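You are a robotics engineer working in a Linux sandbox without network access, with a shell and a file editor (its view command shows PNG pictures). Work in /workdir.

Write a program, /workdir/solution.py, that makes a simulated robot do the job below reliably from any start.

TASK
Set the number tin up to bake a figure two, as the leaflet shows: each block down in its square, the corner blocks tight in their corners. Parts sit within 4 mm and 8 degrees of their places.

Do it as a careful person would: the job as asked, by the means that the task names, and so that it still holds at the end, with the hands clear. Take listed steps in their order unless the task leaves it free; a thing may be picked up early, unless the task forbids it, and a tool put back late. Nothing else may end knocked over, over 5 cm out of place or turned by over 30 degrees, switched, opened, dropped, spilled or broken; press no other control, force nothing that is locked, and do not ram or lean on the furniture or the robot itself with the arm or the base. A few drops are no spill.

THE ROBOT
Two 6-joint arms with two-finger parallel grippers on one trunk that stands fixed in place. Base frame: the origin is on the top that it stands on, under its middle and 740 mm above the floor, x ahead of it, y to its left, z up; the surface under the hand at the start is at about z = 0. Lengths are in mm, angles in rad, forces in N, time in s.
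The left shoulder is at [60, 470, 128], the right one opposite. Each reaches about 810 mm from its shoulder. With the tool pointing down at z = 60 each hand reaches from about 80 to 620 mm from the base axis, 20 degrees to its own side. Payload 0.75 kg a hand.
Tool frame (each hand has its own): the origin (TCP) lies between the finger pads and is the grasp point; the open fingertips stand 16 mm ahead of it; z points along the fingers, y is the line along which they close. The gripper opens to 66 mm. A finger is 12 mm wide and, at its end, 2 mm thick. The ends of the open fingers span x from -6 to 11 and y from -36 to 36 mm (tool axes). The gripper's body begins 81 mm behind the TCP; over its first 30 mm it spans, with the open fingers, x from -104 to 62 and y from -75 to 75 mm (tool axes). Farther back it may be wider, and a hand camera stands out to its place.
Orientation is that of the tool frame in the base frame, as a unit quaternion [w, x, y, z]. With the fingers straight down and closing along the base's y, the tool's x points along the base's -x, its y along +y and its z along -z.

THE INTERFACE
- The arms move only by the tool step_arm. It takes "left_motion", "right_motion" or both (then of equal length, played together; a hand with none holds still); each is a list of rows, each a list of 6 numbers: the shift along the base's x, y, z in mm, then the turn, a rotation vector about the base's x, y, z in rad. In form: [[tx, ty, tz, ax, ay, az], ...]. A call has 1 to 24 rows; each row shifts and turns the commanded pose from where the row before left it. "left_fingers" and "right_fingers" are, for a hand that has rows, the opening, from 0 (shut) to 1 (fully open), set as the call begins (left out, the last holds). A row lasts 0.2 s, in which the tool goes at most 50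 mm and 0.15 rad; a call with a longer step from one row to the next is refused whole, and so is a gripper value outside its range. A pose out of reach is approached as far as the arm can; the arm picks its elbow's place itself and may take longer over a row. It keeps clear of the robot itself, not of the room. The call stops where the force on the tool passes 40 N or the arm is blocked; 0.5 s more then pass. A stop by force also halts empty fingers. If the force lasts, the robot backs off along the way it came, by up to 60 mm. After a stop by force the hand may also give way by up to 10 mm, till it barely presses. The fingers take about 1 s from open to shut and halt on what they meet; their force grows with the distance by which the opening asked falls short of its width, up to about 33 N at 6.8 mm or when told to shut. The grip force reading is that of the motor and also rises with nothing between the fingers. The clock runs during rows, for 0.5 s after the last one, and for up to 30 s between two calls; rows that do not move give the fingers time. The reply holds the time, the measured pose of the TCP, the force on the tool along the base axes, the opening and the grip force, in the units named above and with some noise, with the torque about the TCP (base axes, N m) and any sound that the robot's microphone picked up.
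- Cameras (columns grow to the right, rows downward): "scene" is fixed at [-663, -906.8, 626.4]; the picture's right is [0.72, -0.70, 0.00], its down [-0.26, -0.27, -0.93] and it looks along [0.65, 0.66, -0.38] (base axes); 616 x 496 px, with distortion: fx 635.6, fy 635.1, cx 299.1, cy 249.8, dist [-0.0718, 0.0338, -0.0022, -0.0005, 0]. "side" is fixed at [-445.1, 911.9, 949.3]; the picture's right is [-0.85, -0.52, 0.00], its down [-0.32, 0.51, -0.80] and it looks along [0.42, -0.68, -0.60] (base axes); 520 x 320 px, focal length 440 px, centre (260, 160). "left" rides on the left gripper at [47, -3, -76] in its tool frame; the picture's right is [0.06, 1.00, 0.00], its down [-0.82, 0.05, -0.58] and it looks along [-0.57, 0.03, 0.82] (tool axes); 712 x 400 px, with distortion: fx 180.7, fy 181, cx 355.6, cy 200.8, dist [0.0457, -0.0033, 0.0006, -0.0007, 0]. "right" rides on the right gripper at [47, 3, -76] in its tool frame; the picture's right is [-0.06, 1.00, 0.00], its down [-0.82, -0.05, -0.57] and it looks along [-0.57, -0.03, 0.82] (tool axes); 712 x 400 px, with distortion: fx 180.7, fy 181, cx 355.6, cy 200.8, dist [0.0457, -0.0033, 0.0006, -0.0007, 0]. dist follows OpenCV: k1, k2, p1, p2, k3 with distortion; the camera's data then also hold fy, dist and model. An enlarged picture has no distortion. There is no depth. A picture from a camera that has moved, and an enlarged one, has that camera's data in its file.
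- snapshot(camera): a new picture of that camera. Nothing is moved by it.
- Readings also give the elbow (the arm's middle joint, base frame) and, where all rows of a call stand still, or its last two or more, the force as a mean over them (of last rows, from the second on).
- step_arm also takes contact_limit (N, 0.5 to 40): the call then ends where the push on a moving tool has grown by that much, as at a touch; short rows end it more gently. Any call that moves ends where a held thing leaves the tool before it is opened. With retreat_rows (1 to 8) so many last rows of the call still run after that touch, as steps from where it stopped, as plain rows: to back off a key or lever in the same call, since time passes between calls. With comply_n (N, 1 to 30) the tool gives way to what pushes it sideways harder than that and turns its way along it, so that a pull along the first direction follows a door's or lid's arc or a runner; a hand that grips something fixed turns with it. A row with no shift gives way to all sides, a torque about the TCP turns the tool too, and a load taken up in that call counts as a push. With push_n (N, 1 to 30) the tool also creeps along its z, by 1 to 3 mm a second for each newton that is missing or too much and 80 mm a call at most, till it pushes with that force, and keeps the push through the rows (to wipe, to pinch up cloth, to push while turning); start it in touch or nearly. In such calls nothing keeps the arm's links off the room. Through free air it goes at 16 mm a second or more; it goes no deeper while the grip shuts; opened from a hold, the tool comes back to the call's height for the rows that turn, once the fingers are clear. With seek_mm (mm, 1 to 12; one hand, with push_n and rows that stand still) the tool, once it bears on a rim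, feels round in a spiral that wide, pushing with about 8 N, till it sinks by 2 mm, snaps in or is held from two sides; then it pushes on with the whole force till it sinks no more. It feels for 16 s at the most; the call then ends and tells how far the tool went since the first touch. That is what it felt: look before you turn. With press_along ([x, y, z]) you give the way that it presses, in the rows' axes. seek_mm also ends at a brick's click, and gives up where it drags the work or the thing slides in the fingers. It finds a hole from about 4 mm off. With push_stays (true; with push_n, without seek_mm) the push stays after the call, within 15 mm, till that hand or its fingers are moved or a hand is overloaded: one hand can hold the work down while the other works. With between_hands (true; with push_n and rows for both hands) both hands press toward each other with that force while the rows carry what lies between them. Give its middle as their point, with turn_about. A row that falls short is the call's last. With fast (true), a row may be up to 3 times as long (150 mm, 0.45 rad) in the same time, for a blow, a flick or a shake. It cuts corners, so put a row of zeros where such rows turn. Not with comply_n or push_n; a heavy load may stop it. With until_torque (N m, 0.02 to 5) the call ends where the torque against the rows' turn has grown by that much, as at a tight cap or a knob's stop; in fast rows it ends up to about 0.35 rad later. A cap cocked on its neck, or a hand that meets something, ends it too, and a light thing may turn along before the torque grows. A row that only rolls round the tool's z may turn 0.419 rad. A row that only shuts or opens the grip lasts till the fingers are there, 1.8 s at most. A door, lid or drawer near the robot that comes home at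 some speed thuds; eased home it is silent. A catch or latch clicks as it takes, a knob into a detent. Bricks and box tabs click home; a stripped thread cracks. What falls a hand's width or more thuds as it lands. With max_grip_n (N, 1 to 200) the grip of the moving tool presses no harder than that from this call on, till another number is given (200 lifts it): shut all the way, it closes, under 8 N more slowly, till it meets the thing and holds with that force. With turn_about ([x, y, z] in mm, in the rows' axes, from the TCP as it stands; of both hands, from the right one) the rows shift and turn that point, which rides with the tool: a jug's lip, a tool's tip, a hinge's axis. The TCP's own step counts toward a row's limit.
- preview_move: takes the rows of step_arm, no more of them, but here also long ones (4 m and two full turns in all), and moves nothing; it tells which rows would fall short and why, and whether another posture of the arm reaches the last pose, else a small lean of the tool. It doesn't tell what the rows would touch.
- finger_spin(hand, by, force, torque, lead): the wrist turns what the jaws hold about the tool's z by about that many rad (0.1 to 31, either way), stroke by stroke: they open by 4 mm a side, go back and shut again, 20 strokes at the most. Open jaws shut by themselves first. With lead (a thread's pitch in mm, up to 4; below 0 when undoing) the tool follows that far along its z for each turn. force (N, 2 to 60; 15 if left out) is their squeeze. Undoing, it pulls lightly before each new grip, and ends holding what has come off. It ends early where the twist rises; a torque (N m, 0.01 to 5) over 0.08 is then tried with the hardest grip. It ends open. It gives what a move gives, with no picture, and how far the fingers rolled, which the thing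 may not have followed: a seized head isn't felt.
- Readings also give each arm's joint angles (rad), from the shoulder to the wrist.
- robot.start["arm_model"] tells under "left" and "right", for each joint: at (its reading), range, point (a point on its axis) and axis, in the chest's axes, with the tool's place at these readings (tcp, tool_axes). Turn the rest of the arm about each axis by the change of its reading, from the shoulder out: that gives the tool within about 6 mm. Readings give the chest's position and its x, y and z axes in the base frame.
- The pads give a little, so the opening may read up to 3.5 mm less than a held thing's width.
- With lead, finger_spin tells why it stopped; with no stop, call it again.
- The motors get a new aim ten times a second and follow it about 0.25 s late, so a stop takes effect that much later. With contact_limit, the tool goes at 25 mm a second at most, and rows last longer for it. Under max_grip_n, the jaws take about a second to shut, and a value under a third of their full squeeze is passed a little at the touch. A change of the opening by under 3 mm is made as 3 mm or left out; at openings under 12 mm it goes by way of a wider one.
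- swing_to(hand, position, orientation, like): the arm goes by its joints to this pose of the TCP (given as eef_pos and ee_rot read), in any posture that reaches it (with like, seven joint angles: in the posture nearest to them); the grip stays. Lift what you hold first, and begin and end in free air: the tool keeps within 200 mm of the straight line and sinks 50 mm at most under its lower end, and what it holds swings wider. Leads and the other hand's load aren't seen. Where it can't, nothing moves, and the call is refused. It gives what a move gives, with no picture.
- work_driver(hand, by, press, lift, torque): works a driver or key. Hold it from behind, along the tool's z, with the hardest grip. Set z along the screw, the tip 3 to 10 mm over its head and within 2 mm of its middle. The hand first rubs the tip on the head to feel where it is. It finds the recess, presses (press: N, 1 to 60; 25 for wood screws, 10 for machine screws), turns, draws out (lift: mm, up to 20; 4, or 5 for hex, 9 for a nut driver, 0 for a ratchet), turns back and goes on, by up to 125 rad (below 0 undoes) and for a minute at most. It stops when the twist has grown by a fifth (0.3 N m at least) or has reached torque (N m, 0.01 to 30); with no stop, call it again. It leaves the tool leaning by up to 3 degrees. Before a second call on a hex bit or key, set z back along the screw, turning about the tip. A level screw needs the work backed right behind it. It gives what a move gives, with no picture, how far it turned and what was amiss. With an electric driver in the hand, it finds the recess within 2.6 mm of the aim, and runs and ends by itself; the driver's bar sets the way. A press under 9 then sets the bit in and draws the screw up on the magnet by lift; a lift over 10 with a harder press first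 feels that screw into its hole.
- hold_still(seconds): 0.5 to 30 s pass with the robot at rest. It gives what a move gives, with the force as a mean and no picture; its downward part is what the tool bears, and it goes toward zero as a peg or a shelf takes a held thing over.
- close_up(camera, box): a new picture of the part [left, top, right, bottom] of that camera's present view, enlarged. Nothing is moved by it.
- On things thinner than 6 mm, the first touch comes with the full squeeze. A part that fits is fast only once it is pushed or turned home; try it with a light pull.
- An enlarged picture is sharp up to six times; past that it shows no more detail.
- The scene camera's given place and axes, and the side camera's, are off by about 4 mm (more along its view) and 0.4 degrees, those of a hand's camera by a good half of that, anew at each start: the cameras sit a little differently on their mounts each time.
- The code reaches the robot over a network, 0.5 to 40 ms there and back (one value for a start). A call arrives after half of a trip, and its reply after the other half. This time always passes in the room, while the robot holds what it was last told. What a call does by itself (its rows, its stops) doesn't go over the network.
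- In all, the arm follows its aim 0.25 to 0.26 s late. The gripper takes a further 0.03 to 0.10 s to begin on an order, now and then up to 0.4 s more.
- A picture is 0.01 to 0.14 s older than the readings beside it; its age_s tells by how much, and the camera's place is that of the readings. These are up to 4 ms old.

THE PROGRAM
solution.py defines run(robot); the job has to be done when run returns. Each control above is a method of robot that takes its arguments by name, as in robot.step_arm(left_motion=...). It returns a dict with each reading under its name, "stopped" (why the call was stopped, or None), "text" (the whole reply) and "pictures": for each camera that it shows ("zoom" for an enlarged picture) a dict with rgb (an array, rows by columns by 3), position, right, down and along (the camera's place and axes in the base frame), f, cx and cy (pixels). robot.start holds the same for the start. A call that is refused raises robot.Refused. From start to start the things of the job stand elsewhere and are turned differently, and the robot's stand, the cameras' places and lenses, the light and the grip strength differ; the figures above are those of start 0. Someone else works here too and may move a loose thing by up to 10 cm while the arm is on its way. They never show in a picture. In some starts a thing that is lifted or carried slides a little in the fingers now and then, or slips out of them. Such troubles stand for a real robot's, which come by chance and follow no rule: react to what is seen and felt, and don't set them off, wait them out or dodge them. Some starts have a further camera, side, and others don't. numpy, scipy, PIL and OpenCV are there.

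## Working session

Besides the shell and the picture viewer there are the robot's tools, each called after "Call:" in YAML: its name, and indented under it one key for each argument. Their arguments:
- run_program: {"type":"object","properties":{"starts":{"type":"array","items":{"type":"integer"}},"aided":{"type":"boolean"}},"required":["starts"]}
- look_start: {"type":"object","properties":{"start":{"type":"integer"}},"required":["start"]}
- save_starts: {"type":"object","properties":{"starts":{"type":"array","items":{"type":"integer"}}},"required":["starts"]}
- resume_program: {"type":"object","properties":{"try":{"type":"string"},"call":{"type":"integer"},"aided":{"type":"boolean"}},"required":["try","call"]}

Start 0 reads:
time_s: 0.0
left_eef_pos: [332.4, 117.3, 216.3]
left_ee_rot: [-0.005, 0.003, 1.0, 0.007]
left_contact_force: [1.0, 0.6, -0.6]
left_torque: [-0.03, 0.02, -0.02]
left_gripper_width: 66.0
left_gripper_force: 0.1
left_joint angles: [0.913, 0.316, 0.0, 1.183, 0.0, 1.66, 0.908]
left_elbow: [151.9, 351.1, 394.9]
right_eef_pos: [331.2, -121.0, 216.6]
right_ee_rot: [-0.004, -0.002, 1.0, -0.006]
right_contact_force: [-1.3, 0.0, 0.5]
right_torque: [0.03, 0.01, -0.01]
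right_gripper_width: 66.0
right_gripper_force: 0.0
right_joint angles: [0.909, 0.3, 0.0, 1.204, 0.0, 1.651, 0.906]
right_elbow: [149.1, -355.0, 396.9]
chest position: [-0.0, -0.2, 127.9]
chest axes: [[1.0, -0.0002, 0.0], [0.0002, 1.0, 0.0], [0.0, 0.0, 1.0]]
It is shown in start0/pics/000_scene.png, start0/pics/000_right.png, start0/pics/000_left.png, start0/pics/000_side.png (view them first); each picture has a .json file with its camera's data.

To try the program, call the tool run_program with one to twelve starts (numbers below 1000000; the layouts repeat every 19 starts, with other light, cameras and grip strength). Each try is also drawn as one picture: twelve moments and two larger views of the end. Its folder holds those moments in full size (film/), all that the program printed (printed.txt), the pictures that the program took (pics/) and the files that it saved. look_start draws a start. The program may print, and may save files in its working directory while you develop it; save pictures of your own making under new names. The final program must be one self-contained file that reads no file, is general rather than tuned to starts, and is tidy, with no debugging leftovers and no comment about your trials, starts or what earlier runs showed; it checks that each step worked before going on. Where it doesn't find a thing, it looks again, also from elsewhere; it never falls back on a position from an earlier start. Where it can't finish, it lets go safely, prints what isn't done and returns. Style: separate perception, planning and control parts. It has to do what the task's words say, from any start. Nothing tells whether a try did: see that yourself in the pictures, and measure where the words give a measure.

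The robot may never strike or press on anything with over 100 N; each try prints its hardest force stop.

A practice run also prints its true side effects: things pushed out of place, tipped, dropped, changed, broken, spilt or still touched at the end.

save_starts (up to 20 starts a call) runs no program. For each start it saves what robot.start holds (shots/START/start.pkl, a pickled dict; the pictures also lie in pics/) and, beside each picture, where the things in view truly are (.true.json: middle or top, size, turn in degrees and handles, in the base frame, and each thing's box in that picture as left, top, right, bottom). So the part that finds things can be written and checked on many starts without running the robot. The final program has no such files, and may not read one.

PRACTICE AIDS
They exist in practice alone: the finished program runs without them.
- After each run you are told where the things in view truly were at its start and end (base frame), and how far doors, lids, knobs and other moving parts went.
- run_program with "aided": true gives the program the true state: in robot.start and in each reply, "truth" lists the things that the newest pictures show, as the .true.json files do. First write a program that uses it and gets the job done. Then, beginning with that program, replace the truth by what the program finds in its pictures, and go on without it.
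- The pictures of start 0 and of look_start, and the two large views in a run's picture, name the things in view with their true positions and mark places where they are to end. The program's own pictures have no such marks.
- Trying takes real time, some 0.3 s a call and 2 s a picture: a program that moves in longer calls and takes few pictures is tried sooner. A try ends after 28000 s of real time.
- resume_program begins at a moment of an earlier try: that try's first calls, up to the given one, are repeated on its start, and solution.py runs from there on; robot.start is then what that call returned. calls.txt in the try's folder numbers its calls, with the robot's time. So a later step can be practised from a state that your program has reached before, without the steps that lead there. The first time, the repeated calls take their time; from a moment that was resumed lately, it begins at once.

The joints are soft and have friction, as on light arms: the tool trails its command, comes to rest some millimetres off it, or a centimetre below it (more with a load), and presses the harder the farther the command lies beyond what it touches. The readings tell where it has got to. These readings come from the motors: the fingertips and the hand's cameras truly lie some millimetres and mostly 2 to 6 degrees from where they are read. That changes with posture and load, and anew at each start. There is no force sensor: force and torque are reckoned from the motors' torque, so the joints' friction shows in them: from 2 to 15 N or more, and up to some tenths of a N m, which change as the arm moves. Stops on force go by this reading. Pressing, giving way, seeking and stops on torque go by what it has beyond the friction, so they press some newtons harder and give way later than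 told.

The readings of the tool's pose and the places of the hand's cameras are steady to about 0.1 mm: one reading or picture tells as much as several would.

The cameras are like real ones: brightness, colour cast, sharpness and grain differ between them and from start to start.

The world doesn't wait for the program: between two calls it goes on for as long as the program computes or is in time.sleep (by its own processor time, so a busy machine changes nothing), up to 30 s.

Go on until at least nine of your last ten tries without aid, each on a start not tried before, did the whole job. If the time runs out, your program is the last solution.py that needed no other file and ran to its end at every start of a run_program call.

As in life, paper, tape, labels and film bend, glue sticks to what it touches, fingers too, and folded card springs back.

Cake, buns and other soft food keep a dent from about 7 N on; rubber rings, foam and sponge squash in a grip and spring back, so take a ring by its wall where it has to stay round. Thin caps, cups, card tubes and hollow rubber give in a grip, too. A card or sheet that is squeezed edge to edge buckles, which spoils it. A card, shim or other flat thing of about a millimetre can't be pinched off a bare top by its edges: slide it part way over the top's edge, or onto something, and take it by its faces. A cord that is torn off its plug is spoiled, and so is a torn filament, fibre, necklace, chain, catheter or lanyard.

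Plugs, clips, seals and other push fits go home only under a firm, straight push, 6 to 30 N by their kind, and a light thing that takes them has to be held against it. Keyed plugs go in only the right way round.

```bash
cd /workdir; ls -laR . | head -50; for f in start0/pics/*.json; do echo $f; cat $f; echo; done; nproc; python3 -c "import cv2, scipy, numpy; print(cv2.__version__, scipy.__version__, numpy.__version__)"; python3 --version
```

```text
.:
total 16
drwxr-xr-x  4 agent agent 4096 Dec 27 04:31 .
drwxr-xr-x 22 root  root  4096 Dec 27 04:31 ..
drwxr-xr-x  2 agent agent 4096 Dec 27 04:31 pics
drwxr-xr-x  3 agent agent 4096 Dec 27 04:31 start0

./pics:
total 8
drwxr-xr-x 2 agent agent 4096 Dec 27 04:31 .
drwxr-xr-x 4 agent agent 4096 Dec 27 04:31 ..

./start0:
total 12
drwxr-xr-x 3 agent agent 4096 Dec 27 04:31 .
drwxr-xr-x 4 agent agent 4096 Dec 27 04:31 ..
drwxr-xr-x 2 agent agent 4096 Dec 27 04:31 pics

./start0/pics:
total 1364
drwxr-xr-x 2 agent agent   4096 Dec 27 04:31 .
drwxr-xr-x 3 agent agent   4096 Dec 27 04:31 ..
-rw-r--r-- 1 agent agent    273 Jan  1  1970 000_left.json
-rw-r--r-- 1 agent agent 334340 Jan  1  1970 000_left.png
-rw-r--r-- 1 agent agent    277 Jan  1  1970 000_right.json
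-rw-r--r-- 1 agent agent 330751 Jan  1  1970 000_right.png
-rw-r--r-- 1 agent agent    275 Jan  1  1970 000_scene.json
-rw-r--r-- 1 agent agent 428181 Jan  1  1970 000_scene.png
-rw-r--r-- 1 agent agent    197 Jan  1  1970 000_side.json
-rw-r--r-- 1 agent agent 271768 Jan  1  1970 000_side.png
start0/pics/000_left.json
{"position": [286.1, 114.1, 291.4], "right": [-0.056, 0.9983, 0.0142], "down": [0.8233, 0.0382, 0.5664], "along": [0.5648, 0.0434, -0.8241], "f": 180.7, "cx": 355.6, "cy": 200.8, "fy": 181.0, "dist": [0.0457, -0.0033, 0.0006, -0.0007, 0], "model": "radial", "age_s": 0.035}
start0/pics/000_right.json
{"position": [285.0, -117.6, 293.6], "right": [0.0539, 0.9984, -0.0137], "down": [0.8232, -0.0366, 0.5666], "along": [0.5651, -0.0417, -0.8239], "f": 180.7, "cx": 355.6, "cy": 200.8, "fy": 181.0, "dist": [0.0457, -0.0033, 0.0006, -0.0007, 0], "model": "radial", "age_s": 0.034}
start0/pics/000_scene.json
{"position": [-663.0, -906.8, 626.4], "right": [0.7151, -0.699, 0.0], "down": [-0.2633, -0.2694, -0.9263], "along": [0.6475, 0.6624, -0.3767], "f": 635.6, "cx": 299.1, "cy": 249.8, "fy": 635.1, "dist": [-0.0718, 0.0338, -0.0022, -0.0005, 0], "model": "radial", "age_s": 0.04}
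start0/pics/000_side.json
{"position": [-445.1, 911.9, 949.3], "right": [-0.8521, -0.5234, 0.0], "down": [-0.3152, 0.5132, -0.7983], "along": [0.4178, -0.6802, -0.6022], "f": 439.6, "cx": 260.0, "cy": 160.0, "age_s": 0.035}
2
4.12.0 1.16.1 2.3.5
Python 3.13.15
```

View /workdir/start0/pics/000_scene.png

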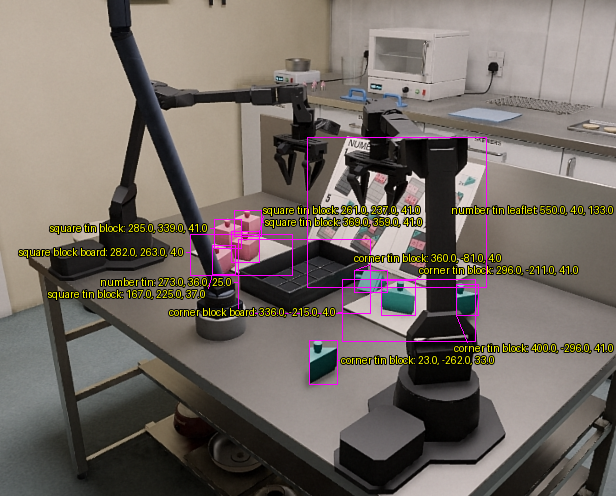

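View /workdir/start0/pics/000_right.png

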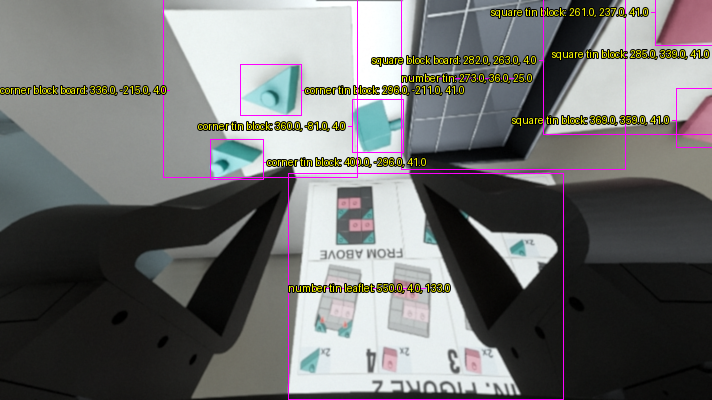

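View /workdir/start0/pics/000_left.png

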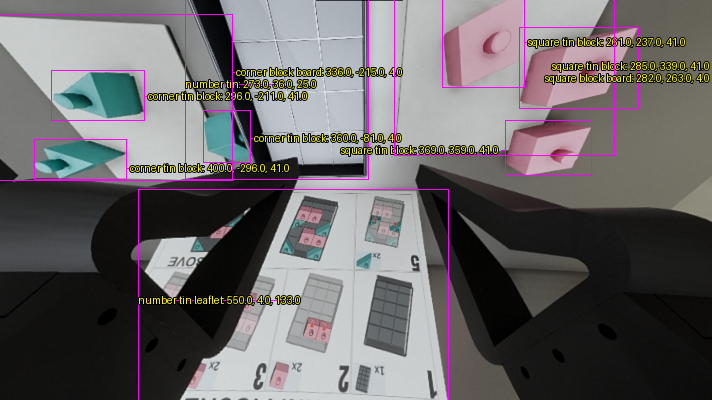

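View /workdir/start0/pics/000_side.png

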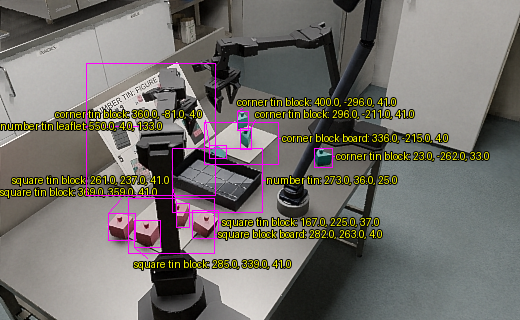

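Call:
save_starts:
  starts: [0,1,2,3,4,5,6,7,8,9,10,11,12,13,14,15,16,17,18]

```text
shots/0: start.pkl, pics/000_scene.true.json, pics/000_right.true.json, pics/000_left.true.json, pics/000_side.true.json
shots/1: start.pkl, pics/000_scene.true.json, pics/000_right.true.json, pics/000_left.true.json, pics/000_side.true.json
shots/2: start.pkl, pics/000_scene.true.json, pics/000_right.true.json, pics/000_left.true.json, pics/000_side.true.json
shots/3: start.pkl, pics/000_scene.true.json, pics/000_right.true.json, pics/000_left.true.json, pics/000_side.true.json
shots/4: start.pkl, pics/000_scene.true.json, pics/000_right.true.json, pics/000_left.true.json, pics/000_side.true.json
shots/5: start.pkl, pics/000_scene.true.json, pics/000_right.true.json, pics/000_left.true.json, pics/000_side.true.json
shots/6: start.pkl, pics/000_scene.true.json, pics/000_right.true.json, pics/000_left.true.json, pics/000_side.true.json
shots/7: start.pkl, pics/000_scene.true.json, pics/000_right.true.json, pics/000_left.true.json, pics/000_side.true.json
shots/8: start.pkl, pics/000_scene.true.json, pics/000_right.true.json, pics/000_left.true.json, pics/000_side.true.json
shots/9: start.pkl, pics/000_scene.true.json, pics/000_right.true.json, pics/000_left.true.json, pics/000_side.true.json
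shots/10: start.pkl, pics/000_scene.true.json, pics/000_right.true.json, pics/000_left.true.json, pics/000_side.true.json
shots/11: start.pkl, pics/000_scene.true.json, pics/000_right.true.json, pics/000_left.true.json, pics/000_side.true.json
shots/12: start.pkl, pics/000_scene.true.json, pics/000_right.true.json, pics/000_left.true.json, pics/000_side.true.json
shots/13: start.pkl, pics/000_scene.true.json, pics/000_right.true.json, pics/000_left.true.json, pics/000_side.true.json
shots/14: start.pkl, pics/000_scene.true.json, pics/000_right.true.json, pics/000_left.true.json, pics/000_side.true.json
shots/15: start.pkl, pics/000_scene.true.json, pics/000_right.true.json, pics/000_left.true.json, pics/000_side.true.json
shots/16: start.pkl, pics/000_scene.true.json, pics/000_right.true.json, pics/000_left.true.json, pics/000_side.true.json
shots/17: start.pkl, pics/000_scene.true.json, pics/000_right.true.json, pics/000_left.true.json, pics/000_side.true.json
shots/18: start.pkl, pics/000_scene.true.json, pics/000_right.true.json, pics/000_left.true.json, pics/000_side.true.json
```

```bash
cd /workdir; ls -R shots/0; python3 -c "
import pickle, json, numpy as np
s=pickle.load(open('shots/0/start.pkl','rb'))
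for k,v in s.items():
    if k=='pictures':
        for c,p in v.items(): print(c,{a:(b if a!='rgb' else b.shape) for a,b in p.items()})
    else: print(k,':',v)
"; cat shots/0/pics/000_scene.true.json
```

```text
shots/0:
pics
start.pkl

shots/0/pics:
000_left.json
000_left.png
000_left.true.json
000_right.json
000_right.png
000_right.true.json
000_scene.json
000_scene.png
000_scene.true.json
000_side.json
000_side.png
000_side.true.json
stopped : None
text : time_s: 0.0
left_eef_pos: [332.4, 117.3, 216.3]
left_ee_rot: [-0.005, 0.003, 1.0, 0.007]
left_contact_force: [1.0, 0.6, -0.6]
left_torque: [-0.03, 0.02, -0.02]
left_gripper_width: 66.0
left_gripper_force: 0.1
left_joint angles: [0.913, 0.316, 0.0, 1.183, 0.0, 1.66, 0.908]
left_elbow: [151.9, 351.1, 394.9]
right_eef_pos: [331.2, -121.0, 216.6]
right_ee_rot: [-0.004, -0.002, 1.0, -0.006]
right_contact_force: [-1.3, 0.0, 0.5]
right_torque: [0.03, 0.01, -0.01]
right_gripper_width: 66.0
right_gripper_force: 0.0
right_joint angles: [0.909, 0.3, 0.0, 1.204, 0.0, 1.651, 0.906]
right_elbow: [149.1, -355.0, 396.9]
chest position: [-0.0, -0.2, 127.9]
chest axes: [[1.0, -0.0002, 0.0], [0.0002, 1.0, 0.0], [0.0, 0.0, 1.0]]
time_s : 0.0
left_eef_pos : [332.4, 117.3, 216.3]
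left_ee_rot : [-0.005, 0.003, 1.0, 0.007]
left_contact_force : [1.0, 0.6, -0.6]
left_torque : [-0.03, 0.02, -0.02]
left_gripper_width : 66.0
left_gripper_force : 0.1
left_joint angles : [0.913, 0.316, 0.0, 1.183, 0.0, 1.66, 0.908]
left_elbow : [151.9, 351.1, 394.9]
right_eef_pos : [331.2, -121.0, 216.6]
right_ee_rot : [-0.004, -0.002, 1.0, -0.006]
right_contact_force : [-1.3, 0.0, 0.5]
right_torque : [0.03, 0.01, -0.01]
right_gripper_width : 66.0
right_gripper_force : 0.0
right_joint angles : [0.909, 0.3, 0.0, 1.204, 0.0, 1.651, 0.906]
right_elbow : [149.1, -355.0, 396.9]
chest position : [-0.0, -0.2, 127.9]
chest axes : [[1.0, -0.0002, 0.0], [0.0002, 1.0, 0.0], [0.0, 0.0, 1.0]]
scene {'position': array([-663. , -906.8,  626.4]), 'right': array([ 0.7151, -0.699 ,  0.    ]), 'down': array([-0.2633, -0.2694, -0.9263]), 'along': array([ 0.6475,  0.6624, -0.3767]), 'f': 635.6, 'cx': 299.1, 'cy': 249.8, 'fy': 635.1, 'dist': array([-0.0718,  0.0338, -0.0022, -0.0005,  0.    ]), 'model': 'radial', 'age_s': 0.04, 'rgb': (496, 616, 3)}
right {'position': array([ 285. , -117.6,  293.6]), 'right': array([ 0.0539,  0.9984, -0.0137]), 'down': array([ 0.8232, -0.0366,  0.5666]), 'along': array([ 0.5651, -0.0417, -0.8239]), 'f': 180.7, 'cx': 355.6, 'cy': 200.8, 'fy': 181.0, 'dist': array([ 0.0457, -0.0033,  0.0006, -0.0007,  0.    ]), 'model': 'radial', 'age_s': 0.034, 'rgb': (400, 712, 3)}
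left {'position': array([286.1, 114.1, 291.4]), 'right': array([-0.056 ,  0.9983,  0.0142]), 'down': array([0.8233, 0.0382, 0.5664]), 'along': array([ 0.5648,  0.0434, -0.8241]), 'f': 180.7, 'cx': 355.6, 'cy': 200.8, 'fy': 181.0, 'dist': array([ 0.0457, -0.0033,  0.0006, -0.0007,  0.    ]), 'model': 'radial', 'age_s': 0.035, 'rgb': (400, 712, 3)}
side {'position': array([-445.1,  911.9,  949.3]), 'right': array([-0.8521, -0.5234,  0.    ]), 'down': array([-0.3152,  0.5132, -0.7983]), 'along': array([ 0.4178, -0.6802, -0.6022]), 'f': 439.6, 'cx': 260.0, 'cy': 160.0, 'age_s': 0.035, 'rgb': (320, 520, 3)}
arm_model : {'left': {'at': [0.91351, 0.3159, 0.0, 1.18333, -0.00017, 1.65998, 0.90687], 'range': [[-3.05433, 3.05433], [-1.81514, 1.22173], [0.0, 0.0], [0.03491, 3.10669], [-3.05433, 3.05433], [-1.8326, 2.19911], [-3.05433, 3.05433]], 'point': [[60.0, 470.0, -48.0], [60.0, 470.0, 0.0], [60.0, 470.0, 0.0], [151.5, 351.4, 266.7], [273.4, 193.5, 281.0], [334.4, 114.5, 288.1], [333.3, 116.0, 183.4]], 'axis': [[0.0, 0.0, -1.0], [0.7916, 0.611, 0.0], [0.0, 0.0, 0.0], [0.7916, 0.611, 0.0], [-0.6095, 0.7896, -0.0715], [0.7916, 0.611, 0.0002], [0.0106, -0.0141, 0.9998]], 'slides': [False, False, False, False, False, False, False], 'tcp': [332.3, 117.4, 88.4], 'tool_axes': [[-0.9999, 0.0056, 0.0098], [0.0057, 0.9999, 0.014], [-0.0098, 0.0141, -0.9999]]}, 'right': {'at': [0.90967, 0.30072, 0.0, 1.20498, 0.00035, 1.65178, 0.90513], 'range': [[-3.05433, 3.05433], [-1.81514, 1.22173], [0.0, 0.0], [0.03491, 3.10669], [-3.05433, 3.05433], [-1.8326, 2.19911], [-3.05433, 3.05433]], 'point': [[60.0, -470.0, -48.0], [60.0, -470.0, 0.0], [60.0, -470.0, 0.0], [149.5, -355.0, 268.9], [272.0, -197.4, 281.9], [333.3, -118.7, 288.4], [332.2, -120.0, 183.7]], 'axis': [[0.0, 0.0, 1.0], [-0.7893, 0.614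, 0.0], [0.0, 0.0, 0.0], [-0.7893, 0.614, 0.0], [0.6127, 0.7876, 0.065], [-0.7893, 0.614, 0.0004], [-0.0101, -0.0124, -0.9999]], 'slides': [False, False, False, False, False, False, False], 'tcp': [331.4, -121.1, 88.7], 'tool_axes': [[-1.0, -0.0037, 0.0094], [-0.0038, 0.9999, -0.0123], [-0.0093, -0.0124, -0.9999]]}}
{"time_s": 0.0, "things": [{"name": "number tin", "centre": [273.0, 36.0, 25.0], "size": [163.0, 267.0, 50.0], "yaw": -88.0, "tilt": 0, "foot_top_z": [0.0, 50.0], "box": [238, 239, 370, 313]}, {"name": "square tin block", "centre": [285.0, 339.0, 41.0], "size": [51.0, 51.0, 66.0], "yaw": -168.0, "tilt": 0, "foot_top_z": [8.0, 74.0], "box": [214, 219, 241, 248]}, {"name": "square tin block", "centre": [167.0, 225.0, 37.0], "size": [51.0, 51.0, 66.0], "yaw": 2.0, "tilt": 14, "foot_top_z": [-1.0, 76.0], "box": [212, 245, 235, 274]}, {"name": "square tin block", "centre": [369.0, 359.0, 41.0], "size": [51.0, 51.0, 66.0], "yaw": 12.0, "tilt": 0, "foot_top_z": [8.0, 74.0], "box": [234, 210, 261, 236]}, {"name": "square tin block", "centre": [261.0, 237.0, 41.0], "size": [51.0, 51.0, 66.0], "yaw": 22.0, "tilt": 0, "foot_top_z": [8.0, 74.0], "box": [231, 231, 259, 262]}, {"name": "corner tin block", "centre": [296.0, -211.0, 41.0], "size": [51.0, 51.0, 66.0], "yaw": 158.0, "tilt": 0, "foot_top_z": [8.0, 74.0], "box": [381, 280, 415, 315]}, {"name": "corner tin block", "centre": [23.0, -262.0, 33.0], "size": [51.0, 51.0, 66.0], "yaw": -135.0, "tilt": 0, "foot_top_z": [0.0, 66.0], "box": [309, 340, 337, 384]}, {"name": "corner tin block", "centre": [360.0, -81.0, 4.0], "size": [51.0, 51.0, 66.0], "yaw": 12.0, "tilt": 92, "foot_top_z": [-33.0, 41.0], "box": [354, 270, 387, 292]}, {"name": "corner tin block", "centre": [400.0, -296.0, 41.0], "size": [51.0, 51.0, 66.0], "yaw":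 -25.0, "tilt": 0, "foot_top_z": [8.0, 74.0], "box": [456, 284, 478, 315]}, {"name": "corner block board", "centre": [336.0, -215.0, 4.0], "size": [200.0, 200.0, 8.0], "yaw": -91.0, "tilt": 0, "foot_top_z": [0.0, 8.0], "box": [342, 279, 475, 341]}, {"name": "square block board", "centre": [282.0, 263.0, 4.0], "size": [200.0, 200.0, 8.0], "yaw": -88.0, "tilt": 0, "foot_top_z": [0.0, 8.0], "box": [190, 234, 292, 275]}, {"name": "number tin leaflet", "centre": [550.0, 4.0, 133.0], "size": [420.0, 193.0, 265.0], "yaw": -90.0, "tilt": 0, "foot_top_z": [0.0, 265.0], "box": [307, 137, 486, 287]}]}
```

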